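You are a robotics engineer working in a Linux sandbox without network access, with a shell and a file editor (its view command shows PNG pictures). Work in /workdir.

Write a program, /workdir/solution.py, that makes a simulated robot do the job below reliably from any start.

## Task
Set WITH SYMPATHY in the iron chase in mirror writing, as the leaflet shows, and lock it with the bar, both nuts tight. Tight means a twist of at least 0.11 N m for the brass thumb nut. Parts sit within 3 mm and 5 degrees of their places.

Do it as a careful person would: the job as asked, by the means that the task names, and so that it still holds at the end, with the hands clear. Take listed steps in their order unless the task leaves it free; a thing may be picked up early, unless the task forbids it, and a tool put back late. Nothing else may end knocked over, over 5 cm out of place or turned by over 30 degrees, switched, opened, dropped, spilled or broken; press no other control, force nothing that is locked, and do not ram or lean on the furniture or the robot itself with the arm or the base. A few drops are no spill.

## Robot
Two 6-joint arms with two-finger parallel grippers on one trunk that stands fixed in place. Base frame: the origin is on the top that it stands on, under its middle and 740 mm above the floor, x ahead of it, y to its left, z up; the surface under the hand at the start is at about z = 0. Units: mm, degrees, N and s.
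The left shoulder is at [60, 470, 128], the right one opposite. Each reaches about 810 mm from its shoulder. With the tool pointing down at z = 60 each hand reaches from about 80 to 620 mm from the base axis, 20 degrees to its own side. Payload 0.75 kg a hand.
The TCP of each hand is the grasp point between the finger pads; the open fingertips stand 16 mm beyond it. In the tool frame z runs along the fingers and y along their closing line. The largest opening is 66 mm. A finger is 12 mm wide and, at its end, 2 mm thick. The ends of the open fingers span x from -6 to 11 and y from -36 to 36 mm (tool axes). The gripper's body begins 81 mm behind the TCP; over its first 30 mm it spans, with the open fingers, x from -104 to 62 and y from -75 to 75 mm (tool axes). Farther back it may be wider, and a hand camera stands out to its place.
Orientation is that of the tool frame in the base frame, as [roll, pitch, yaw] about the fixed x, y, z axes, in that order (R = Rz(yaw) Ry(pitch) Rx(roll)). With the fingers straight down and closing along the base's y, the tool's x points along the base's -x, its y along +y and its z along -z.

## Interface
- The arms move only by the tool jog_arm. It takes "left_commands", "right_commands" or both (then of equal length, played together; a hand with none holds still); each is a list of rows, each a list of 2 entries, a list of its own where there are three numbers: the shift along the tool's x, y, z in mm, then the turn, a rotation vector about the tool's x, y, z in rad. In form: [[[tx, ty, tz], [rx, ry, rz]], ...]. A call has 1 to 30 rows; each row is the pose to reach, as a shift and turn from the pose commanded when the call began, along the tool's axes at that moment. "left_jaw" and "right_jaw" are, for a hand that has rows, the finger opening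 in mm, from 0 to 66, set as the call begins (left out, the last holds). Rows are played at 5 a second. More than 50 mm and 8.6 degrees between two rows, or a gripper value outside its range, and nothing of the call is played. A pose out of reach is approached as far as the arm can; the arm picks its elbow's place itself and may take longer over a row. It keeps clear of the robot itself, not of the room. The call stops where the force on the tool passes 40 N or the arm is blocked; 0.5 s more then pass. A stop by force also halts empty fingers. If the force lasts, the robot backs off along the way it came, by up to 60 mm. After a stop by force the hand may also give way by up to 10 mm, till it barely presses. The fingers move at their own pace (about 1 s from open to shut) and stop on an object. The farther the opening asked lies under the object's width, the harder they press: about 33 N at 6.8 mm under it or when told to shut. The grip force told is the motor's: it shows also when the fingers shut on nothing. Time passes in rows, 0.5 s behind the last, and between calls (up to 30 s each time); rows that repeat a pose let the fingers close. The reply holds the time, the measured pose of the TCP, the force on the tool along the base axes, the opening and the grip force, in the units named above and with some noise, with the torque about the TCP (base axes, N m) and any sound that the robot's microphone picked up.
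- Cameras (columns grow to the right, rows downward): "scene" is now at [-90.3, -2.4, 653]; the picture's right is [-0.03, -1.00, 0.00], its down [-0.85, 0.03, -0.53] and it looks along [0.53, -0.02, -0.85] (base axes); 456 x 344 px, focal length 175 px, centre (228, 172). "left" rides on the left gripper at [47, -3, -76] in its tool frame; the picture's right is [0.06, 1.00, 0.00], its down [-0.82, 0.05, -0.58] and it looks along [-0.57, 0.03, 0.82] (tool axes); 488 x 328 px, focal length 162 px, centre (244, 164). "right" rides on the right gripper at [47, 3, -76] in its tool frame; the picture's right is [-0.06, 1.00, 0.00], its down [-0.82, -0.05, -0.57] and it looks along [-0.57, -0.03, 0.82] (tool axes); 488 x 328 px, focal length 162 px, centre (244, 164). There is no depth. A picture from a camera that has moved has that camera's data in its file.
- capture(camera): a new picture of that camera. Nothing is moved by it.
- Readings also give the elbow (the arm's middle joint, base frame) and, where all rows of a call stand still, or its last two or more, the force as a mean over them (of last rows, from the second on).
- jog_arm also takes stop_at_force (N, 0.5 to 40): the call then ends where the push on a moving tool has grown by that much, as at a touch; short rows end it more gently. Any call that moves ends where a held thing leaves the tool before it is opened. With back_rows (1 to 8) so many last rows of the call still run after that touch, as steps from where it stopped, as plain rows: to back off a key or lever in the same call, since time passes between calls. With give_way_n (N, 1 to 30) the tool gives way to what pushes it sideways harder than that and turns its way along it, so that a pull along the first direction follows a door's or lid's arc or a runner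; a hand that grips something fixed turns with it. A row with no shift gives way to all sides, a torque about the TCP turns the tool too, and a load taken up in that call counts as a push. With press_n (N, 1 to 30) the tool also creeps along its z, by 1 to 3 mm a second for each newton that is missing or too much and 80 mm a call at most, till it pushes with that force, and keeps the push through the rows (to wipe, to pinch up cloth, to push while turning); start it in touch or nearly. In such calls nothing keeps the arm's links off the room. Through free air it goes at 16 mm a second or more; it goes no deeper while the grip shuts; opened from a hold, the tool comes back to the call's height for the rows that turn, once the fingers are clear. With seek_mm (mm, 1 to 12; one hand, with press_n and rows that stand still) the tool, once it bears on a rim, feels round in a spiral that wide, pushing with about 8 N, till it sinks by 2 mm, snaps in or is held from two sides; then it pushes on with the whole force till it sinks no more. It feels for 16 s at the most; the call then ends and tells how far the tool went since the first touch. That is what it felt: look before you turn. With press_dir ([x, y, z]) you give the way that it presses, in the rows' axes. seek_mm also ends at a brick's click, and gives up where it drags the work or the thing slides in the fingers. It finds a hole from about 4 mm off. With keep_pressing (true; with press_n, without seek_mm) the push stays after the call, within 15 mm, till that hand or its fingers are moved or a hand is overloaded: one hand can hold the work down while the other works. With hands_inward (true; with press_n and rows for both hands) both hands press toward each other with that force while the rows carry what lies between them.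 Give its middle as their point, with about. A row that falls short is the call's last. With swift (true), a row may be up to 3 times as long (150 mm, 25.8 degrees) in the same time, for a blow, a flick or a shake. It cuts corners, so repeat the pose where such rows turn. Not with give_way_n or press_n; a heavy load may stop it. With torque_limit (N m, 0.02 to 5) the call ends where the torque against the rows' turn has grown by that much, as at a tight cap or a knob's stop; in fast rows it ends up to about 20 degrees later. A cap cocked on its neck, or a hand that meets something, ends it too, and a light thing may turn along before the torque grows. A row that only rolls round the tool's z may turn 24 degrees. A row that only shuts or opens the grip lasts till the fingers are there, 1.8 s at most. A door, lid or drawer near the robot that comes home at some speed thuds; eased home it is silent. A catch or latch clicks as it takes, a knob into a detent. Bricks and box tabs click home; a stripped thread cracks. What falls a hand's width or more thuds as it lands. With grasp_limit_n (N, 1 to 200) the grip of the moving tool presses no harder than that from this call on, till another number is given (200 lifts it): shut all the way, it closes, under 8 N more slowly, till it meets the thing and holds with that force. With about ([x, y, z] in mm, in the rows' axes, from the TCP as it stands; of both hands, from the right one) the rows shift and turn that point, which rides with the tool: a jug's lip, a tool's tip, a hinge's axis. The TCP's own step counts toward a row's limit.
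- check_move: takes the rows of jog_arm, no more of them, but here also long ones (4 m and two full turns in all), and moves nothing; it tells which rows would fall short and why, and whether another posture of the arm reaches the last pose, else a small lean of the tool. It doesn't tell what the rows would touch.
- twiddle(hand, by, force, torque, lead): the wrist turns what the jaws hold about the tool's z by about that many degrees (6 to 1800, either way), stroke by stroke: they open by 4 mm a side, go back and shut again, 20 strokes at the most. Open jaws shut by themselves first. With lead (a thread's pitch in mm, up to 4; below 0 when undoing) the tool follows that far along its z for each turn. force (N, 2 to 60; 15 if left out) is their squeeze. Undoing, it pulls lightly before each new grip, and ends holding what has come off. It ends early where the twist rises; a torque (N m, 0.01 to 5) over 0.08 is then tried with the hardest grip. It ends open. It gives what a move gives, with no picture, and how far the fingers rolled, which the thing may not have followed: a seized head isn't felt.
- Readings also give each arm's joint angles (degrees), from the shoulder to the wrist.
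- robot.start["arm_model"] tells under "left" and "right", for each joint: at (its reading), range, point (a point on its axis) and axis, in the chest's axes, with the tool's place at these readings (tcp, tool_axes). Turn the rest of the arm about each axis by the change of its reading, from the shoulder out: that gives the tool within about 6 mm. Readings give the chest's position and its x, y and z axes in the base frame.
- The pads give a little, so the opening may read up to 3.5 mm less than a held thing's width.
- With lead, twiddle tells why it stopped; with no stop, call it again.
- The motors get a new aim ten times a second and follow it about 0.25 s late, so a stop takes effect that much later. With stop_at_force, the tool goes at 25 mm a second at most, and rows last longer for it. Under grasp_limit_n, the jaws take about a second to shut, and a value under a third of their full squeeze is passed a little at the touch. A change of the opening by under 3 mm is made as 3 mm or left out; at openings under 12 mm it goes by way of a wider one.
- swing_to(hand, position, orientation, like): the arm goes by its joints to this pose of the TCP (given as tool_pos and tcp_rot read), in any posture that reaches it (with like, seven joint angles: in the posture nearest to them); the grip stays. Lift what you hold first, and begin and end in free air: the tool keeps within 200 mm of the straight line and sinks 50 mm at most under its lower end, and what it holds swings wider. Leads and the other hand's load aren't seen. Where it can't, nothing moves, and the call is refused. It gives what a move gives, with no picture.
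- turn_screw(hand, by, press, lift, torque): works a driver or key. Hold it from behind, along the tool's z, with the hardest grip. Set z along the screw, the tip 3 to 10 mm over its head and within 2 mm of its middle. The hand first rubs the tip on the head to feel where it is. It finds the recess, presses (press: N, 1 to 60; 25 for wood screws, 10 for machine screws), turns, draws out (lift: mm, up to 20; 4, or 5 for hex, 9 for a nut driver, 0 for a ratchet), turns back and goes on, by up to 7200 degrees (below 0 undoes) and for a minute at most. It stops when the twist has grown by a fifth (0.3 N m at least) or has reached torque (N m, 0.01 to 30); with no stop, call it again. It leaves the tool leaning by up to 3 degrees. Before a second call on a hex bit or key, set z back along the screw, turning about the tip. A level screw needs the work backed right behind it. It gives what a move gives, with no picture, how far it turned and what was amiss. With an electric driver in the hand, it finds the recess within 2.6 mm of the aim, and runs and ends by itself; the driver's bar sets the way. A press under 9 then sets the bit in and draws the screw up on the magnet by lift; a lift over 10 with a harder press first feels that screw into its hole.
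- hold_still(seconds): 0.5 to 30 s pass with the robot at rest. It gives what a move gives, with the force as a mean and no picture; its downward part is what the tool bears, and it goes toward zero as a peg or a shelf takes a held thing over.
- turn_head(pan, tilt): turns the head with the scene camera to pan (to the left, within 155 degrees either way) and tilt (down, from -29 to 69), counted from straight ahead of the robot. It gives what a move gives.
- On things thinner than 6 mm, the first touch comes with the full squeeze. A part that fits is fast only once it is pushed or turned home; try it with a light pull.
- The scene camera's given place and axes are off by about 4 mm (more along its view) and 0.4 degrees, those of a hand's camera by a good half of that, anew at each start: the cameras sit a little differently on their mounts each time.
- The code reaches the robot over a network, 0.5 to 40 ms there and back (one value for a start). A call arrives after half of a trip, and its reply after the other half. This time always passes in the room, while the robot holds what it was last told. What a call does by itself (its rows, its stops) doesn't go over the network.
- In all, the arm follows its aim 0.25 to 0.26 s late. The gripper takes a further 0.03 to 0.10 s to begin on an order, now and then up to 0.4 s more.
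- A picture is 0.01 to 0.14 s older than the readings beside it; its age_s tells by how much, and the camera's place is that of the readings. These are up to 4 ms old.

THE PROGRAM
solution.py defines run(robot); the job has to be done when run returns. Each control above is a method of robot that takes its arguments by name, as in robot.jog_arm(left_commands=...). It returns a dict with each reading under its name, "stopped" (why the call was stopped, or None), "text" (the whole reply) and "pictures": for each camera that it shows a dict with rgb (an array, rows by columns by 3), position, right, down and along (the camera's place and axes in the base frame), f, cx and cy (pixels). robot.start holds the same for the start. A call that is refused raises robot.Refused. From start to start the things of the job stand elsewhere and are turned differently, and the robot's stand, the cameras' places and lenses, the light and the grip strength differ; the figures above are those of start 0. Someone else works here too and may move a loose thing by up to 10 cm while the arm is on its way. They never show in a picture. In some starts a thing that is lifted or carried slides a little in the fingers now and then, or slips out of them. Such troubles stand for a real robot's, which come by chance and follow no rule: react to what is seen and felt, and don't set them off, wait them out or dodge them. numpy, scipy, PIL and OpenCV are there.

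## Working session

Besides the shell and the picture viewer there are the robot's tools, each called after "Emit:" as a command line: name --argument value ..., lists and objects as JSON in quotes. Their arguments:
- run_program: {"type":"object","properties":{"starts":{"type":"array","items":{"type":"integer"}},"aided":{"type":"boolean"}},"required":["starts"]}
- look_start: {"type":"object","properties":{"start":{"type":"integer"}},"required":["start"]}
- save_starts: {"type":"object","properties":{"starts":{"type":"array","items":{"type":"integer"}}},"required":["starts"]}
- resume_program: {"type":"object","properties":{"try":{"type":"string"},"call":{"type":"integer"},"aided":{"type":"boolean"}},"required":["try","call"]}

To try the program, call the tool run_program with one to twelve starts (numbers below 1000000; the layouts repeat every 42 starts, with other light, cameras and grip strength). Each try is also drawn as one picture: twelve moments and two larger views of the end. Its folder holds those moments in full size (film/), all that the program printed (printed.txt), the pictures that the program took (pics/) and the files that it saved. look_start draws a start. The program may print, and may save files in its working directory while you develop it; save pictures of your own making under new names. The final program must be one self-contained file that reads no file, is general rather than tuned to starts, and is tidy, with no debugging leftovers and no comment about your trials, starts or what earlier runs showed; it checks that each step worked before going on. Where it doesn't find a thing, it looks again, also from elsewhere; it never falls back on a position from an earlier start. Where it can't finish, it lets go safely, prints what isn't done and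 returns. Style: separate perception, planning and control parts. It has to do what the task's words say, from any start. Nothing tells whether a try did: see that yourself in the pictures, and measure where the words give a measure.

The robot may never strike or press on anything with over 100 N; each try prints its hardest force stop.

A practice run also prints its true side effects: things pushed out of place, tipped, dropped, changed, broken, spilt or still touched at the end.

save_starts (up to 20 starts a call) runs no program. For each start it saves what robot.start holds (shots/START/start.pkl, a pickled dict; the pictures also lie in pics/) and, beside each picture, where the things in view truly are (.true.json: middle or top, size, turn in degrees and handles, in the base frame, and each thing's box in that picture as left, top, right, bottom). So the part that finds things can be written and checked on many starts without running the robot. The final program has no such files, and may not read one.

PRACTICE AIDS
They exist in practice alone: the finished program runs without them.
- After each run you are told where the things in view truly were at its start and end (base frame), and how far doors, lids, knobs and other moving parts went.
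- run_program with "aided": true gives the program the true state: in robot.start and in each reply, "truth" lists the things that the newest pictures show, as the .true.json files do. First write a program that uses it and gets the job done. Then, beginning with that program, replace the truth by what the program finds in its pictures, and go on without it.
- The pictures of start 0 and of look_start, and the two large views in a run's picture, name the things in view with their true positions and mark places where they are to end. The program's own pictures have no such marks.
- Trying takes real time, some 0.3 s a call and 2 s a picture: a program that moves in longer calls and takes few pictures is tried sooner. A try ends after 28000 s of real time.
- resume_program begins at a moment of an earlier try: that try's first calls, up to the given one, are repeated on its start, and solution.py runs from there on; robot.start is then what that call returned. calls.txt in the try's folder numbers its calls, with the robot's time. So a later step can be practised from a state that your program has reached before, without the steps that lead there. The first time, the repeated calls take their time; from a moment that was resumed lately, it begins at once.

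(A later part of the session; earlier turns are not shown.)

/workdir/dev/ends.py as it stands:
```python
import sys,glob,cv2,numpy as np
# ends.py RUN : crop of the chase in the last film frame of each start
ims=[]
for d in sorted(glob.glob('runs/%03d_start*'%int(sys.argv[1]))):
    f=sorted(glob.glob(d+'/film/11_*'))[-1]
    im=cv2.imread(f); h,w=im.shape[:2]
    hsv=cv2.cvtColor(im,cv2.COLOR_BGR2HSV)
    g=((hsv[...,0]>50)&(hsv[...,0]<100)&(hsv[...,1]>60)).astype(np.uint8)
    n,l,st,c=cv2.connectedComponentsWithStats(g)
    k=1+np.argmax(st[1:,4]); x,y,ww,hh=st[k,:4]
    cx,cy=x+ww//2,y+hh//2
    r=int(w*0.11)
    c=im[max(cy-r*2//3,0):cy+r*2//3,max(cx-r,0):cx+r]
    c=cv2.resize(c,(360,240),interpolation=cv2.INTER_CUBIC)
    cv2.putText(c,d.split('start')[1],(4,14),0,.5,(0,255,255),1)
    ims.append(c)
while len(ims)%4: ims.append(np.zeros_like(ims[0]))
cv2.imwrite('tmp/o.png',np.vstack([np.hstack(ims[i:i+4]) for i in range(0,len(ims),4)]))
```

Emit:
run_program --starts '[4024,4025,4026,4027,4028,4029,4030,4031,4032,4033,4034,4035]'

```text
start 4024: the program ran to its end; ended at 975 s after 754 calls; force stops 0; side effects: none; picture: runs/055_start4024/film.png
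truly, at the start (base frame, mm): iron chase middle [298.0, -15.0, 26.0], turned -90.0 degrees; butterfly block middle [174.0, -373.0, 12.0], turned -170.0 degrees; letter w block middle [345.0, 363.0, 23.0], turned 145.0 degrees; letter i block middle [363.0, -165.0, 23.0], turned 56.0 degrees; letter t block middle [423.0, 222.0, 23.0], turned -108.0 degrees; letter h block middle [180.0, -53.0, 12.0], turned 41.0 degrees; butterfly block middle [310.0, 303.0, 23.0], turned -12.0 degrees; letter s block middle [226.0, 117.0, 23.0], turned 173.0 degrees; letter y block middle [389.0, -271.0, 23.0], turned 51.0 degrees; letter m block middle [329.0, 234.0, 23.0], turned -137.0 degrees; letter p block middle [175.0, -249.0, 12.0], turned 173.0 degrees; letter a block middle [180.0, 335.0, 12.0], turned 125.0 degrees; letter t block middle [342.0, -271.0, 23.0], turned 29.0 degrees; letter h block middle [174.0, 229.0, 11.0], turned -160.0 degrees; letter y block middle [169.0, -312.0, 12.0], turned -156.0 degrees; spacing strip middle [460.0, 287.0, 18.0], turned 171.0 degrees
truly, at the end (base frame, mm): iron chase middle [298.0, -14.0, 26.0], turned -90.0 degrees; butterfly block middle [335.0, 49.0, 29.0], turned -90.0 degrees; letter w block middle [335.0, -42.0, 29.0], turned -90.0 degrees; letter i block middle [335.0, -21.0, 29.0], turned -90.0 degrees; letter t block middle [335.0, -6.0, 29.0], turned -90.0 degrees; letter h block middle [335.0, 15.0, 29.0], turned -90.0 degrees; butterfly block middle [335.0, -78.0, 29.0], turned -90.0 degrees; letter s block middle [291.0, -92.0, 29.0], turned -90.0 degrees; letter y block middle [291.0, -72.0, 29.0], turned -90.0 degrees; letter m block middle [291.0, -48.0, 29.0], turned -90.0 degrees; letter p block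 middle [291.0, -25.0, 29.0], turned -90.0 degrees; letter a block middle [291.0, -3.0, 29.0], turned -90.0 degrees; letter t block middle [291.0, 18.0, 29.0], turned -90.0 degrees; letter h block middle [291.0, 38.0, 29.0], turned -90.0 degrees; letter y block middle [291.0, 60.0, 29.0], turned -90.0 degrees; spacing strip middle [269.0, -15.0, 24.0], turned -90.0 degrees
A nut is tightened to 0.24 N m.
A nut is tightened to 0.26 N m.
Set and locked.

start 4025: the program ran to its end; ended at 1031 s after 829 calls; force stops 0; side effects: none; picture: runs/055_start4025/film.png
truly, at the start (base frame, mm): iron chase middle [297.0, 135.0, 26.0], turned -90.0 degrees; butterfly block middle [248.0, -134.0, 23.0], turned 125.0 degrees; letter w block middle [342.0, 500.0, 23.0], turned 109.0 degrees; letter i block middle [465.0, 138.0, 23.0], turned 33.0 degrees; letter t block middle [335.0, 270.0, 23.0], turned -9.0 degrees; letter h block middle [173.0, -202.0, 12.0], turned 145.0 degrees; butterfly block middle [177.0, 507.0, 12.0], turned -90.0 degrees; letter s block middle [215.0, 301.0, 23.0], turned 107.0 degrees; letter y block middle [373.0, -119.0, 23.0], turned -125.0 degrees; letter m block middle [422.0, 328.0, 23.0], turned -51.0 degrees; letter p block middle [167.0, -250.0, 12.0], turned 10.0 degrees; letter a block middle [313.0, 561.0, 12.0], turned -101.0 degrees; letter t block middle [368.0, -168.0, 23.0], turned 28.0 degrees; letter h block middle [245.0, 357.0, 23.0], turned -82.0 degrees; letter y block middle [259.0, -216.0, 23.0], turned -10.0 degrees; spacing strip middle [446.0, 400.0, 18.0], turned 8.0 degrees
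truly, at the end (base frame, mm): iron chase middle [298.0, 135.0, 26.0], turned -90.0 degrees; butterfly block middle [335.0, 71.0, 29.0], turned -90.0 degrees; letter w block middle [335.0, 107.0, 29.0], turned -90.0 degrees; letter i block middle [335.0, 128.0, 29.0], turned -90.0 degrees; letter t block middle [335.0, 143.0, 29.0], turned -90.0 degrees; letter h block middle [291.0, 188.0, 29.0], turned -90.0 degrees; butterfly block middle [335.0, 197.0, 29.0], turned -90.0 degrees; letter s block middle [291.0, 57.0, 29.0], turned -90.0 degrees; letter y block middle [291.0, 209.0, 29.0], turned -90.0 degrees; letter m block middle [291.0, 101.0, 29.0], turned -90.0 degrees; letter p block middle [291.0, 124.0, 29.0], turned -90.0 degrees; letter a block middle [291.0, 146.0, 29.0], turned -90.0 degrees; letter t block middle [291.0, 167.0, 29.0], turned -90.0 degrees; letter h block middle [335.0, 164.0, 29.0], turned -90.0 degrees; letter y block middle [291.0, 77.0, 29.0], turned -90.0 degrees; spacing strip middle [313.0, 134.0, 24.0], turned 90.0 degrees
Trying again: the H was not where it had been seen.
Trying again: the butterfly has turned in the fingers.
Trying again: the P met something on its way.
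A nut is tightened to 0.27 N m.
A nut is tightened to 0.24 N m.
Set and locked.

start 4026: the program ran to its end; ended at 1216 s after 987 calls; force stops 0; side effects: none; picture: runs/055_start4026/film.png
truly, at the start (base frame, mm): iron chase middle [298.0, -15.0, 26.0], turned -90.0 degrees; butterfly block middle [213.0, -171.0, 23.0], turned -121.0 degrees; letter w block middle [185.0, 272.0, 17.0], turned -87.0 degrees; letter i block middle [470.0, -15.0, 23.0], turned 51.0 degrees; letter t block middle [258.0, 123.0, 23.0], turned -123.0 degrees; letter h block middle [171.0, 8.0, 11.0], turned -32.0 degrees; butterfly block middle [292.0, 410.0, 12.0], turned 155.0 degrees; letter s block middle [182.0, 198.0, 9.0], turned 32.0 degrees; letter y block middle [343.0, -324.0, 23.0], turned -94.0 degrees; letter m block middle [213.0, 130.0, 23.0], turned 89.0 degrees; letter p block middle [164.0, -375.0, 12.0], turned 96.0 degrees; letter a block middle [175.0, 358.0, 15.0], turned 111.0 degrees; letter t block middle [315.0, -383.0, 23.0], turned -154.0 degrees; letter h block middle [191.0, 79.0, 19.0], turned -44.0 degrees; letter y block middle [175.0, -226.0, 12.0], turned -93.0 degrees; spacing strip middle [458.0, 341.0, 18.0], turned 112.0 degrees
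truly, at the end (base frame, mm): iron chase middle [298.0, -15.0, 26.0], turned -90.0 degrees; butterfly block middle [335.0, -79.0, 29.0], turned -90.0 degrees; letter w block middle [335.0, -43.0, 29.0], turned -90.0 degrees; letter i block middle [335.0, -22.0, 29.0], turned 90.0 degrees; letter t block middle [291.0, 17.0, 29.0], turned -90.0 degrees; letter h block middle [291.0, 38.0, 29.0], turned -90.0 degrees; butterfly block middle [335.0, 47.0, 29.0], turned -90.0 degrees; letter s block middle [291.0, -92.0, 29.0], turned -90.0 degrees; letter y block middle [291.0, -73.0, 29.0], turned -90.0 degrees; letter m block middle [291.0, -49.0, 29.0], turned -90.0 degrees; letter p block middle [291.0, -25.0, 29.0], turned -90.0 degrees; letter a block middle [291.0, -4.0, 29.0], turned -90.0 degrees; letter t block middle [335.0, -7.0, 29.0], turned -90.0 degrees; letter h block middle [335.0, 14.0, 29.0], turned -90.0 degrees; letter y block middle [291.0, 59.0, 29.0], turned -90.0 degrees; spacing strip middle [269.0, -16.0, 24.0], turned -90.0 degrees
A nut is tightened to 0.25 N m.
A nut is tightened to 0.25 N m.
Set and locked.

start 4027: the program ran to its end; ended at 860 s after 664 calls; force stops 0; side effects: none; picture: runs/055_start4027/film.png
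truly, at the start (base frame, mm): iron chase middle [284.0, -76.0, 26.0], turned -78.0 degrees; butterfly block middle [157.0, -291.0, 12.0], turned -114.0 degrees; letter w block middle [170.0, 229.0, 12.0], turned 143.0 degrees; letter i block middle [430.0, -213.0, 23.0], turned 140.0 degrees; letter t block middle [419.0, 105.0, 23.0], turned 156.0 degrees; letter h block middle [217.0, -248.0, 23.0], turned 49.0 degrees; butterfly block middle [251.0, 322.0, 23.0], turned 6.0 degrees; letter s block middle [300.0, 129.0, 23.0], turned -113.0 degrees; letter y block middle [414.0, -288.0, 23.0], turned 23.0 degrees; letter m block middle [272.0, 201.0, 23.0], turned 82.0 degrees; letter p block middle [166.0, -65.0, 12.0], turned 46.0 degrees; letter a block middle [176.0, 317.0, 12.0], turned -152.0 degrees; letter t block middle [460.0, -349.0, 23.0], turned -50.0 degrees; letter h block middle [369.0, 77.0, 23.0], turned 141.0 degrees; letter y block middle [178.0, -358.0, 12.0], turned -155.0 degrees; spacing strip middle [458.0, 195.0, 18.0], turned -3.0 degrees
truly, at the end (base frame, mm): iron chase middle [284.0, -76.0, 26.0], turned -78.0 degrees; butterfly block middle [334.0, -131.0, 29.0], turned -78.0 degrees; letter w block middle [326.0, -95.0, 29.0], turned -78.0 degrees; letter i block middle [322.0, -75.0, 29.0], turned 102.0 degrees; letter t block middle [271.0, -46.0, 29.0], turned -78.0 degrees; letter h block middle [315.0, -40.0, 29.0], turned -78.0 degrees; butterfly block middle [308.0, -7.0, 29.0], turned -78.0 degrees; letter s block middle [293.0, -153.0, 29.0], turned -78.0 degrees; letter y block middle [290.0, -134.0, 29.0], turned -78.0 degrees; letter m block middle [285.0, -110.0, 29.0], turned -78.0 degrees; letter p block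 middle [280.0, -87.0, 29.0], turned -78.0 degrees; letter a block middle [275.0, -66.0, 29.0], turned -78.0 degrees; letter t block middle [319.0, -60.0, 29.0], turned -78.0 degrees; letter h block middle [267.0, -26.0, 29.0], turned -78.0 degrees; letter y block middle [262.0, -3.0, 29.0], turned -78.0 degrees; spacing strip middle [256.0, -82.0, 24.0], turned -78.0 degrees
A nut is tightened to 0.24 N m.
A nut is tightened to 0.24 N m.
Set and locked.

start 4028: the program ran to its end; ended at 1172 s after 935 calls; force stops 0; side effects: none; picture: runs/055_start4028/film.png
truly, at the start (base frame, mm): iron chase middle [298.0, 135.0, 26.0], turned -90.0 degrees; butterfly block middle [171.0, 121.0, 12.0], turned 137.0 degrees; letter w block middle [209.0, 421.0, 23.0], turned 114.0 degrees; letter i block middle [466.0, -64.0, 23.0], turned -78.0 degrees; letter t block middle [432.0, 297.0, 23.0], turned -13.0 degrees; letter h block middle [204.0, 63.0, 23.0], turned -91.0 degrees; butterfly block middle [271.0, 470.0, 23.0], turned -169.0 degrees; letter s block middle [254.0, 332.0, 23.0], turned 90.0 degrees; letter y block middle [321.0, -228.0, 23.0], turned -125.0 degrees; letter m block middle [373.0, 301.0, 23.0], turned -129.0 degrees; letter p block middle [179.0, -48.0, 10.0], turned -1.0 degrees; letter a block middle [227.0, 564.0, 12.0], turned 123.0 degrees; letter t block middle [366.0, -92.0, 23.0], turned -141.0 degrees; letter h block middle [241.0, 374.0, 23.0], turned -76.0 degrees; letter y block middle [250.0, -261.0, 23.0], turned 34.0 degrees; spacing strip middle [417.0, 487.0, 18.0], turned -38.0 degrees
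truly, at the end (base frame, mm): iron chase middle [297.0, 135.0, 26.0], turned -90.0 degrees; butterfly block middle [334.0, 71.0, 29.0], turned -90.0 degrees; letter w block middle [334.0, 108.0, 29.0], turned -90.0 degrees; letter i block middle [335.0, 128.0, 29.0], turned -90.0 degrees; letter t block middle [335.0, 144.0, 29.0], turned -90.0 degrees; letter h block middle [291.0, 189.0, 29.0], turned -90.0 degrees; butterfly block middle [335.0, 198.0, 29.0], turned -90.0 degrees; letter s block middle [290.0, 58.0, 29.0], turned -90.0 degrees; letter y block middle [291.0, 210.0, 29.0], turned -90.0 degrees; letter m block middle [290.0, 102.0, 29.0], turned -90.0 degrees; letter p block middle [290.0, 125.0, 29.0], turned -91.0 degrees; letter a block middle [291.0, 147.0, 29.0], turned -91.0 degrees; letter t block middle [291.0, 168.0, 29.0], turned -90.0 degrees; letter h block middle [335.0, 164.0, 29.0], turned -90.0 degrees; letter y block middle [290.0, 78.0, 29.0], turned -90.0 degrees; spacing strip middle [313.0, 135.0, 24.0], turned 90.0 degrees
Trying again: left arm stopped in row 9 (left hand): the held thing left the tool.
Trying again: left arm stopped in row 15 (left hand): the held thing left the tool.
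A nut is tightened to 0.25 N m.
A nut is tightened to 0.23 N m.
Set and locked.

start 4029: the program ran to its end; ended at 1038 s after 796 calls; force stops 0; side effects: none; picture: runs/055_start4029/film.png
truly, at the start (base frame, mm): iron chase middle [298.0, 135.0, 26.0], turned -90.0 degrees; butterfly block middle [225.0, -98.0, 23.0], turned 34.0 degrees; letter w block middle [183.0, 397.0, 16.0], turned 3.0 degrees; letter i block middle [420.0, 3.0, 23.0], turned 167.0 degrees; letter t block middle [261.0, 303.0, 23.0], turned 29.0 degrees; letter h block middle [167.0, -259.0, 12.0], turned 126.0 degrees; butterfly block middle [254.0, 554.0, 18.0], turned -137.0 degrees; letter s block middle [406.0, 372.0, 23.0], turned 40.0 degrees; letter y block middle [441.0, -226.0, 23.0], turned 39.0 degrees; letter m block middle [312.0, 338.0, 23.0], turned 25.0 degrees; letter p block middle [275.0, -190.0, 23.0], turned 140.0 degrees; letter a block middle [182.0, 523.0, 17.0], turned -102.0 degrees; letter t block middle [422.0, -149.0, 23.0], turned -82.0 degrees; letter h block middle [263.0, 368.0, 23.0], turned -3.0 degrees; letter y block middle [202.0, 35.0, 23.0], turned 178.0 degrees; spacing strip middle [446.0, 478.0, 18.0], turned 48.0 degrees
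truly, at the end (base frame, mm): iron chase middle [298.0, 134.0, 26.0], turned -90.0 degrees; butterfly block middle [335.0, 196.0, 29.0], turned -90.0 degrees; letter w block middle [336.0, 107.0, 29.0], turned -90.0 degrees; letter i block middle [336.0, 127.0, 29.0], turned 90.0 degrees; letter t block middle [336.0, 143.0, 29.0], turned -90.0 degrees; letter h block middle [291.0, 187.0, 29.0], turned -90.0 degrees; butterfly block middle [336.0, 70.0, 29.0], turned -90.0 degrees; letter s block middle [292.0, 57.0, 29.0], turned -90.0 degrees; letter y block middle [291.0, 209.0, 29.0], turned -90.0 degrees; letter m block middle [292.0, 100.0, 29.0], turned -90.0 degrees; letter p block middle [292.0, 124.0, 29.0], turned -90.0 degrees; letter a block middle [291.0, 145.0, 29.0], turned -90.0 degrees; letter t block middle [291.0, 167.0, 29.0], turned -90.0 degrees; letter h block middle [335.0, 163.0, 29.0], turned -90.0 degrees; letter y block middle [292.0, 76.0, 29.0], turned -90.0 degrees; spacing strip middle [314.0, 133.0, 24.0], turned 90.0 degrees
A nut is tightened to 0.23 N m.
A nut is tightened to 0.28 N m.
Set and locked.

start 4030: the program ran to its end; ended at 1002 s after 778 calls; force stops 0; side effects: none; picture: runs/055_start4030/film.png
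truly, at the start (base frame, mm): iron chase middle [297.0, 135.0, 26.0], turned -90.0 degrees; butterfly block middle [233.0, -63.0, 23.0], turned 68.0 degrees; letter w block middle [185.0, 428.0, 18.0], turned -133.0 degrees; letter i block middle [467.0, 181.0, 23.0], turned -125.0 degrees; letter t block middle [427.0, 249.0, 23.0], turned 175.0 degrees; letter h block middle [186.0, 84.0, 18.0], turned 111.0 degrees; butterfly block middle [315.0, 524.0, 23.0], turned -152.0 degrees; letter s block middle [172.0, 310.0, 15.0], turned 102.0 degrees; letter y block middle [416.0, -254.0, 23.0], turned -177.0 degrees; letter m block middle [329.0, 344.0, 23.0], turned 33.0 degrees; letter p block middle [210.0, -7.0, 23.0], turned -121.0 degrees; letter a block middle [239.0, 560.0, 12.0], turned -126.0 degrees; letter t block middle [292.0, -114.0, 23.0], turned 0.0 degrees; letter h block middle [253.0, 302.0, 23.0], turned -146.0 degrees; letter y block middle [166.0, -148.0, 12.0], turned 95.0 degrees; spacing strip middle [415.0, 461.0, 18.0], turned -81.0 degrees
truly, at the end (base frame, mm): iron chase middle [297.0, 135.0, 26.0], turned -90.0 degrees; butterfly block middle [335.0, 198.0, 29.0], turned -90.0 degrees; letter w block middle [335.0, 108.0, 29.0], turned -90.0 degrees; letter i block middle [335.0, 128.0, 29.0], turned 90.0 degrees; letter t block middle [335.0, 144.0, 29.0], turned -90.0 degrees; letter h block middle [291.0, 188.0, 29.0], turned -90.0 degrees; butterfly block middle [335.0, 71.0, 29.0], turned -90.0 degrees; letter s block middle [291.0, 58.0, 29.0], turned -90.0 degrees; letter y block middle [291.0, 77.0, 29.0], turned -90.0 degrees; letter m block middle [291.0, 101.0, 29.0], turned -90.0 degrees; letter p block middle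 [291.0, 125.0, 29.0], turned -90.0 degrees; letter a block middle [291.0, 146.0, 29.0], turned -90.0 degrees; letter t block middle [291.0, 167.0, 29.0], turned -90.0 degrees; letter h block middle [335.0, 164.0, 29.0], turned -90.0 degrees; letter y block middle [291.0, 209.0, 29.0], turned -90.0 degrees; spacing strip middle [313.0, 134.0, 24.0], turned 90.0 degrees
A nut is tightened to 0.30 N m.
A nut is tightened to 0.23 N m.
Set and locked.

start 4031: the program ran to its end; ended at 1248 s after 981 calls; force stops 0; side effects: none; picture: runs/055_start4031/film.png
truly, at the start (base frame, mm): iron chase middle [298.0, 35.0, 26.0], turned -90.0 degrees; butterfly block middle [185.0, -143.0, 18.0], turned 67.0 degrees; letter w block middle [245.0, 324.0, 23.0], turned -91.0 degrees; letter i block middle [363.0, -94.0, 23.0], turned 31.0 degrees; letter t block middle [213.0, 202.0, 23.0], turned -127.0 degrees; letter h block middle [250.0, -198.0, 23.0], turned 152.0 degrees; butterfly block middle [170.0, 368.0, 12.0], turned 112.0 degrees; letter s block middle [174.0, 99.0, 15.0], turned 107.0 degrees; letter y block middle [396.0, -342.0, 23.0], turned -108.0 degrees; letter m block middle [300.0, 309.0, 23.0], turned 162.0 degrees; letter p block middle [170.0, -95.0, 10.0], turned -164.0 degrees; letter a block middle [293.0, 463.0, 12.0], turned 42.0 degrees; letter t block middle [305.0, -344.0, 23.0], turned 130.0 degrees; letter h block middle [289.0, 233.0, 23.0], turned 140.0 degrees; letter y block middle [269.0, -124.0, 23.0], turned -147.0 degrees; spacing strip middle [446.0, 351.0, 18.0], turned -52.0 degrees
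truly, at the end (base frame, mm): iron chase middle [298.0, 35.0, 26.0], turned -90.0 degrees; butterfly block middle [335.0, 98.0, 29.0], turned -90.0 degrees; letter w block middle [335.0, 8.0, 29.0], turned -90.0 degrees; letter i block middle [335.0, 28.0, 29.0], turned 90.0 degrees; letter t block middle [335.0, 44.0, 29.0], turned -90.0 degrees; letter h block middle [335.0, 64.0, 29.0], turned -90.0 degrees; butterfly block middle [335.0, -29.0, 29.0], turned -90.0 degrees; letter s block middle [291.0, -42.0, 29.0], turned -90.0 degrees; letter y block middle [291.0, 110.0, 29.0], turned -90.0 degrees; letter m block middle [291.0, 1.0, 29.0], turned -90.0 degrees; letter p block middle [291.0, 25.0, 29.0], turned -90.0 degrees; letter a block middle [291.0, 47.0, 29.0], turned -90.0 degrees; letter t block middle [291.0, 68.0, 29.0], turned -90.0 degrees; letter h block middle [291.0, 88.0, 29.0], turned -90.0 degrees; letter y block middle [291.0, -23.0, 29.0], turned -90.0 degrees; spacing strip middle [313.0, 34.0, 24.0], turned 90.0 degrees
A nut is tightened to 0.25 N m.
A nut is tightened to 0.26 N m.
Set and locked.

start 4032: the program ran to its end; ended at 1001 s after 819 calls; force stops 0; side effects: none; picture: runs/055_start4032/film.png
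truly, at the start (base frame, mm): iron chase middle [298.0, 35.0, 26.0], turned -90.0 degrees; butterfly block middle [219.0, -358.0, 23.0], turned -98.0 degrees; letter w block middle [169.0, 309.0, 12.0], turned 58.0 degrees; letter i block middle [366.0, -172.0, 23.0], turned -158.0 degrees; letter t block middle [304.0, 192.0, 23.0], turned 179.0 degrees; letter h block middle [236.0, -108.0, 23.0], turned -139.0 degrees; butterfly block middle [264.0, 456.0, 18.0], turned -118.0 degrees; letter s block middle [218.0, 183.0, 23.0], turned 167.0 degrees; letter y block middle [338.0, -239.0, 23.0], turned 2.0 degrees; letter m block middle [201.0, 124.0, 23.0], turned 168.0 degrees; letter p block middle [158.0, -366.0, 12.0], turned -95.0 degrees; letter a block middle [266.0, 375.0, 23.0], turned 10.0 degrees; letter t block middle [464.0, -191.0, 23.0], turned 59.0 degrees; letter h block middle [431.0, 168.0, 23.0], turned -179.0 degrees; letter y block middle [158.0, -75.0, 12.0], turned -166.0 degrees; spacing strip middle [422.0, 315.0, 18.0], turned -123.0 degrees
truly, at the end (base frame, mm): iron chase middle [298.0, 33.0, 26.0], turned -89.0 degrees; butterfly block middle [336.0, -30.0, 29.0], turned -89.0 degrees; letter w block middle [336.0, 6.0, 29.0], turned -89.0 degrees; letter i block middle [335.0, 27.0, 29.0], turned 91.0 degrees; letter t block middle [335.0, 42.0, 29.0], turned -89.0 degrees; letter h block middle [291.0, 87.0, 29.0], turned -89.0 degrees; butterfly block middle [335.0, 96.0, 29.0], turned -89.0 degrees; letter s block middle [292.0, -44.0, 29.0], turned -89.0 degrees; letter y block middle [292.0, -25.0, 29.0], turned -89.0 degrees; letter m block middle [292.0, -1.0, 29.0], turned -89.0 degrees; letter p block middle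 [291.0, 23.0, 29.0], turned -89.0 degrees; letter a block middle [291.0, 45.0, 29.0], turned -89.0 degrees; letter t block middle [291.0, 66.0, 29.0], turned -89.0 degrees; letter h block middle [335.0, 63.0, 29.0], turned -89.0 degrees; letter y block middle [291.0, 108.0, 29.0], turned -89.0 degrees; spacing strip middle [313.0, 33.0, 24.0], turned -89.0 degrees
Trying again: the grip on the W failed.
Trying again: the W was not where it had been seen.
A nut is tightened to 0.24 N m.
A nut is tightened to 0.25 N m.
Set and locked.

start 4033: the program ran to its end; ended at 975 s after 850 calls; force stops 0; side effects: none; picture: runs/055_start4033/film.png
truly, at the start (base frame, mm): iron chase middle [297.0, 35.0, 26.0], turned -90.0 degrees; butterfly block middle [155.0, -265.0, 12.0], turned -42.0 degrees; letter w block middle [158.0, 322.0, 12.0], turned -112.0 degrees; letter i block middle [281.0, -116.0, 23.0], turned 146.0 degrees; letter t block middle [436.0, 175.0, 23.0], turned 101.0 degrees; letter h block middle [171.0, -319.0, 11.0], turned -2.0 degrees; butterfly block middle [293.0, 360.0, 23.0], turned 80.0 degrees; letter s block middle [289.0, 253.0, 23.0], turned 91.0 degrees; letter y block middle [296.0, -229.0, 23.0], turned -162.0 degrees; letter m block middle [342.0, 307.0, 23.0], turned -170.0 degrees; letter p block middle [151.0, 23.0, 12.0], turned -172.0 degrees; letter a block middle [238.0, 454.0, 12.0], turned -22.0 degrees; letter t block middle [447.0, -250.0, 23.0], turned 76.0 degrees; letter h block middle [226.0, 245.0, 23.0], turned 53.0 degrees; letter y block middle [181.0, -147.0, 12.0], turned 69.0 degrees; spacing strip middle [462.0, 312.0, 18.0], turned -146.0 degrees
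truly, at the end (base frame, mm): iron chase middle [297.0, 35.0, 26.0], turned -90.0 degrees; butterfly block middle [335.0, -29.0, 29.0], turned -90.0 degrees; letter w block middle [335.0, 7.0, 29.0], turned -90.0 degrees; letter i block middle [335.0, 28.0, 29.0], turned 90.0 degrees; letter t block middle [335.0, 43.0, 29.0], turned -90.0 degrees; letter h block middle [291.0, 87.0, 29.0], turned -90.0 degrees; butterfly block middle [335.0, 98.0, 29.0], turned -90.0 degrees; letter s block middle [291.0, -43.0, 29.0], turned -90.0 degrees; letter y block middle [291.0, -23.0, 29.0], turned -90.0 degrees; letter m block middle [291.0, 1.0, 29.0], turned -90.0 degrees; letter p block middle [291.0, 24.0, 29.0], turned -90.0 degrees; letter a block middle [291.0, 46.0, 29.0], turned -90.0 degrees; letter t block middle [290.0, 67.0, 29.0], turned -90.0 degrees; letter h block middle [335.0, 64.0, 29.0], turned -90.0 degrees; letter y block middle [290.0, 109.0, 29.0], turned -90.0 degrees; spacing strip middle [313.0, 34.0, 24.0], turned -90.0 degrees
A nut is tightened to 0.25 N m.
A nut is tightened to 0.24 N m.
Set and locked.

start 4034: the program ran to its end; ended at 1080 s after 847 calls; force stops 0; side effects: none; picture: runs/055_start4034/film.png
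truly, at the start (base frame, mm): iron chase middle [298.0, 85.0, 26.0], turned -90.0 degrees; butterfly block middle [225.0, -70.0, 23.0], turned 57.0 degrees; letter w block middle [190.0, 371.0, 19.0], turned 113.0 degrees; letter i block middle [346.0, -82.0, 23.0], turned -171.0 degrees; letter t block middle [431.0, 324.0, 23.0], turned -94.0 degrees; letter h block middle [154.0, -67.0, 12.0], turned 143.0 degrees; butterfly block middle [180.0, 437.0, 12.0], turned 88.0 degrees; letter s block middle [284.0, 234.0, 23.0], turned -26.0 degrees; letter y block middle [292.0, -233.0, 23.0], turned -156.0 degrees; letter m block middle [334.0, 274.0, 23.0], turned -79.0 degrees; letter p block middle [170.0, -245.0, 12.0], turned 84.0 degrees; letter a block middle [187.0, 507.0, 12.0], turned -6.0 degrees; letter t block middle [502.0, -169.0, 10.0], turned 4.0 degrees; letter h block middle [218.0, 292.0, 23.0], turned -162.0 degrees; letter y block middle [248.0, -345.0, 11.0], turned 39.0 degrees; spacing strip middle [381.0, 435.0, 18.0], turned -111.0 degrees
truly, at the end (base frame, mm): iron chase middle [298.0, 84.0, 26.0], turned -90.0 degrees; butterfly block middle [336.0, 20.0, 29.0], turned -90.0 degrees; letter w block middle [336.0, 57.0, 29.0], turned -90.0 degrees; letter i block middle [336.0, 78.0, 29.0], turned 90.0 degrees; letter t block middle [336.0, 93.0, 29.0], turned -90.0 degrees; letter h block middle [291.0, 137.0, 29.0], turned -90.0 degrees; butterfly block middle [335.0, 147.0, 29.0], turned -90.0 degrees; letter s block middle [292.0, 7.0, 29.0], turned -90.0 degrees; letter y block middle [292.0, 27.0, 29.0], turned -90.0 degrees; letter m block middle [292.0, 51.0, 29.0], turned -90.0 degrees; letter p block middle [292.0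, 74.0, 29.0], turned -90.0 degrees; letter a block middle [292.0, 96.0, 29.0], turned -90.0 degrees; letter t block middle [291.0, 117.0, 29.0], turned -90.0 degrees; letter h block middle [335.0, 114.0, 29.0], turned -90.0 degrees; letter y block middle [291.0, 159.0, 29.0], turned -90.0 degrees; spacing strip middle [314.0, 84.0, 24.0], turned -90.0 degrees
A nut is tightened to 0.26 N m.
A nut is tightened to 0.26 N m.
Set and locked.

start 4035: the program ran to its end; ended at 1079 s after 882 calls; force stops 0; side effects: none; picture: runs/055_start4035/film.png
truly, at the start (base frame, mm): iron chase middle [297.0, 235.0, 26.0], turned -90.0 degrees; butterfly block middle [148.0, 52.0, 12.0], turned 97.0 degrees; letter w block middle [310.0, 524.0, 23.0], turned -154.0 degrees; letter i block middle [451.0, 120.0, 23.0], turned -4.0 degrees; letter t block middle [377.0, 407.0, 23.0], turned 56.0 degrees; letter h block middle [246.0, -158.0, 23.0], turned 116.0 degrees; butterfly block middle [167.0, 581.0, 12.0], turned 138.0 degrees; letter s block middle [210.0, 405.0, 23.0], turned 103.0 degrees; letter y block middle [326.0, -138.0, 23.0], turned -127.0 degrees; letter m block middle [434.0, 445.0, 23.0], turned 145.0 degrees; letter p block middle [164.0, -113.0, 12.0], turned -6.0 degrees; letter a block middle [236.0, 619.0, 23.0], turned 0.0 degrees; letter t block middle [422.0, -40.0, 23.0], turned 51.0 degrees; letter h block middle [189.0, 479.0, 18.0], turned 121.0 degrees; letter y block middle [166.0, -19.0, 12.0], turned -4.0 degrees; spacing strip middle [383.0, 613.0, 18.0], turned 168.0 degrees
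truly, at the end (base frame, mm): iron chase middle [296.0, 236.0, 26.0], turned -90.0 degrees; butterfly block middle [333.0, 172.0, 29.0], turned -90.0 degrees; letter w block middle [334.0, 208.0, 29.0], turned -90.0 degrees; letter i block middle [334.0, 229.0, 29.0], turned -90.0 degrees; letter t block middle [334.0, 244.0, 29.0], turned -90.0 degrees; letter h block middle [334.0, 265.0, 29.0], turned -90.0 degrees; butterfly block middle [334.0, 298.0, 29.0], turned -90.0 degrees; letter s block middle [289.0, 159.0, 29.0], turned -90.0 degrees; letter y block middle [290.0, 311.0, 29.0], turned -90.0 degrees; letter m block middle [290.0, 202.0, 29.0], turned -90.0 degrees; letter p block middle [290.0, 226.0, 29.0], turned -90.0 degrees; letter a block middle [290.0, 247.0, 29.0], turned -90.0 degrees; letter t block middle [290.0, 268.0, 29.0], turned -90.0 degrees; letter h block middle [290.0, 289.0, 29.0], turned -90.0 degrees; letter y block middle [289.0, 178.0, 29.0], turned -90.0 degrees; spacing strip middle [312.0, 235.0, 24.0], turned -90.0 degrees
A nut is tightened to 0.27 N m.
A nut is tightened to 0.24 N m.
Set and locked.
```

```bash
cd /workdir; md5sum solution.py tmp/final_054.py; python3 dev/ends.py 55; for d in runs/054_* runs/055_*; do grep -H "Trying" $d/printed.txt; done; cat runs/05[45]_*/printed.txt | grep -o "to 0\.[0-9]*" | sort | uniq -c; cat runs/05[45]_*/printed.txt | grep -c "Set and locked"
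```

```text
ade0bbb886e6e7b53f0906528ae16eeb  solution.py
ade0bbb886e6e7b53f0906528ae16eeb  tmp/final_054.py
runs/054_start4014/printed.txt:Trying again: the P met something on its way.
runs/054_start4014/printed.txt:Trying again: right arm stopped in row 6 (right hand): the held thing left the tool.
runs/054_start4015/printed.txt:Trying again: left arm stopped in row 5 (left hand): the held thing left the tool.
runs/054_start4015/printed.txt:Trying again: right arm stopped in row 4 (right hand): the held thing left the tool.
runs/054_start4016/printed.txt:Trying again: the T met something on its way.
runs/054_start4020/printed.txt:Trying again: the left arm cannot reach that far.
runs/054_start4020/printed.txt:Trying again: the S was not where it had been seen.
runs/055_start4025/printed.txt:Trying again: the H was not where it had been seen.
runs/055_start4025/printed.txt:Trying again: the butterfly has turned in the fingers.
runs/055_start4025/printed.txt:Trying again: the P met something on its way.
runs/055_start4028/printed.txt:Trying again: left arm stopped in row 9 (left hand): the held thing left the tool.
runs/055_start4028/printed.txt:Trying again: left arm stopped in row 15 (left hand): the held thing left the tool.
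runs/055_start4032/printed.txt:Trying again: the grip on the W failed.
runs/055_start4032/printed.txt:Trying again: the W was not where it had been seen.
      5 to 0.23
     13 to 0.24
     10 to 0.25
     11 to 0.26
      6 to 0.27
      1 to 0.28
      1 to 0.29
      1 to 0.30
24
```

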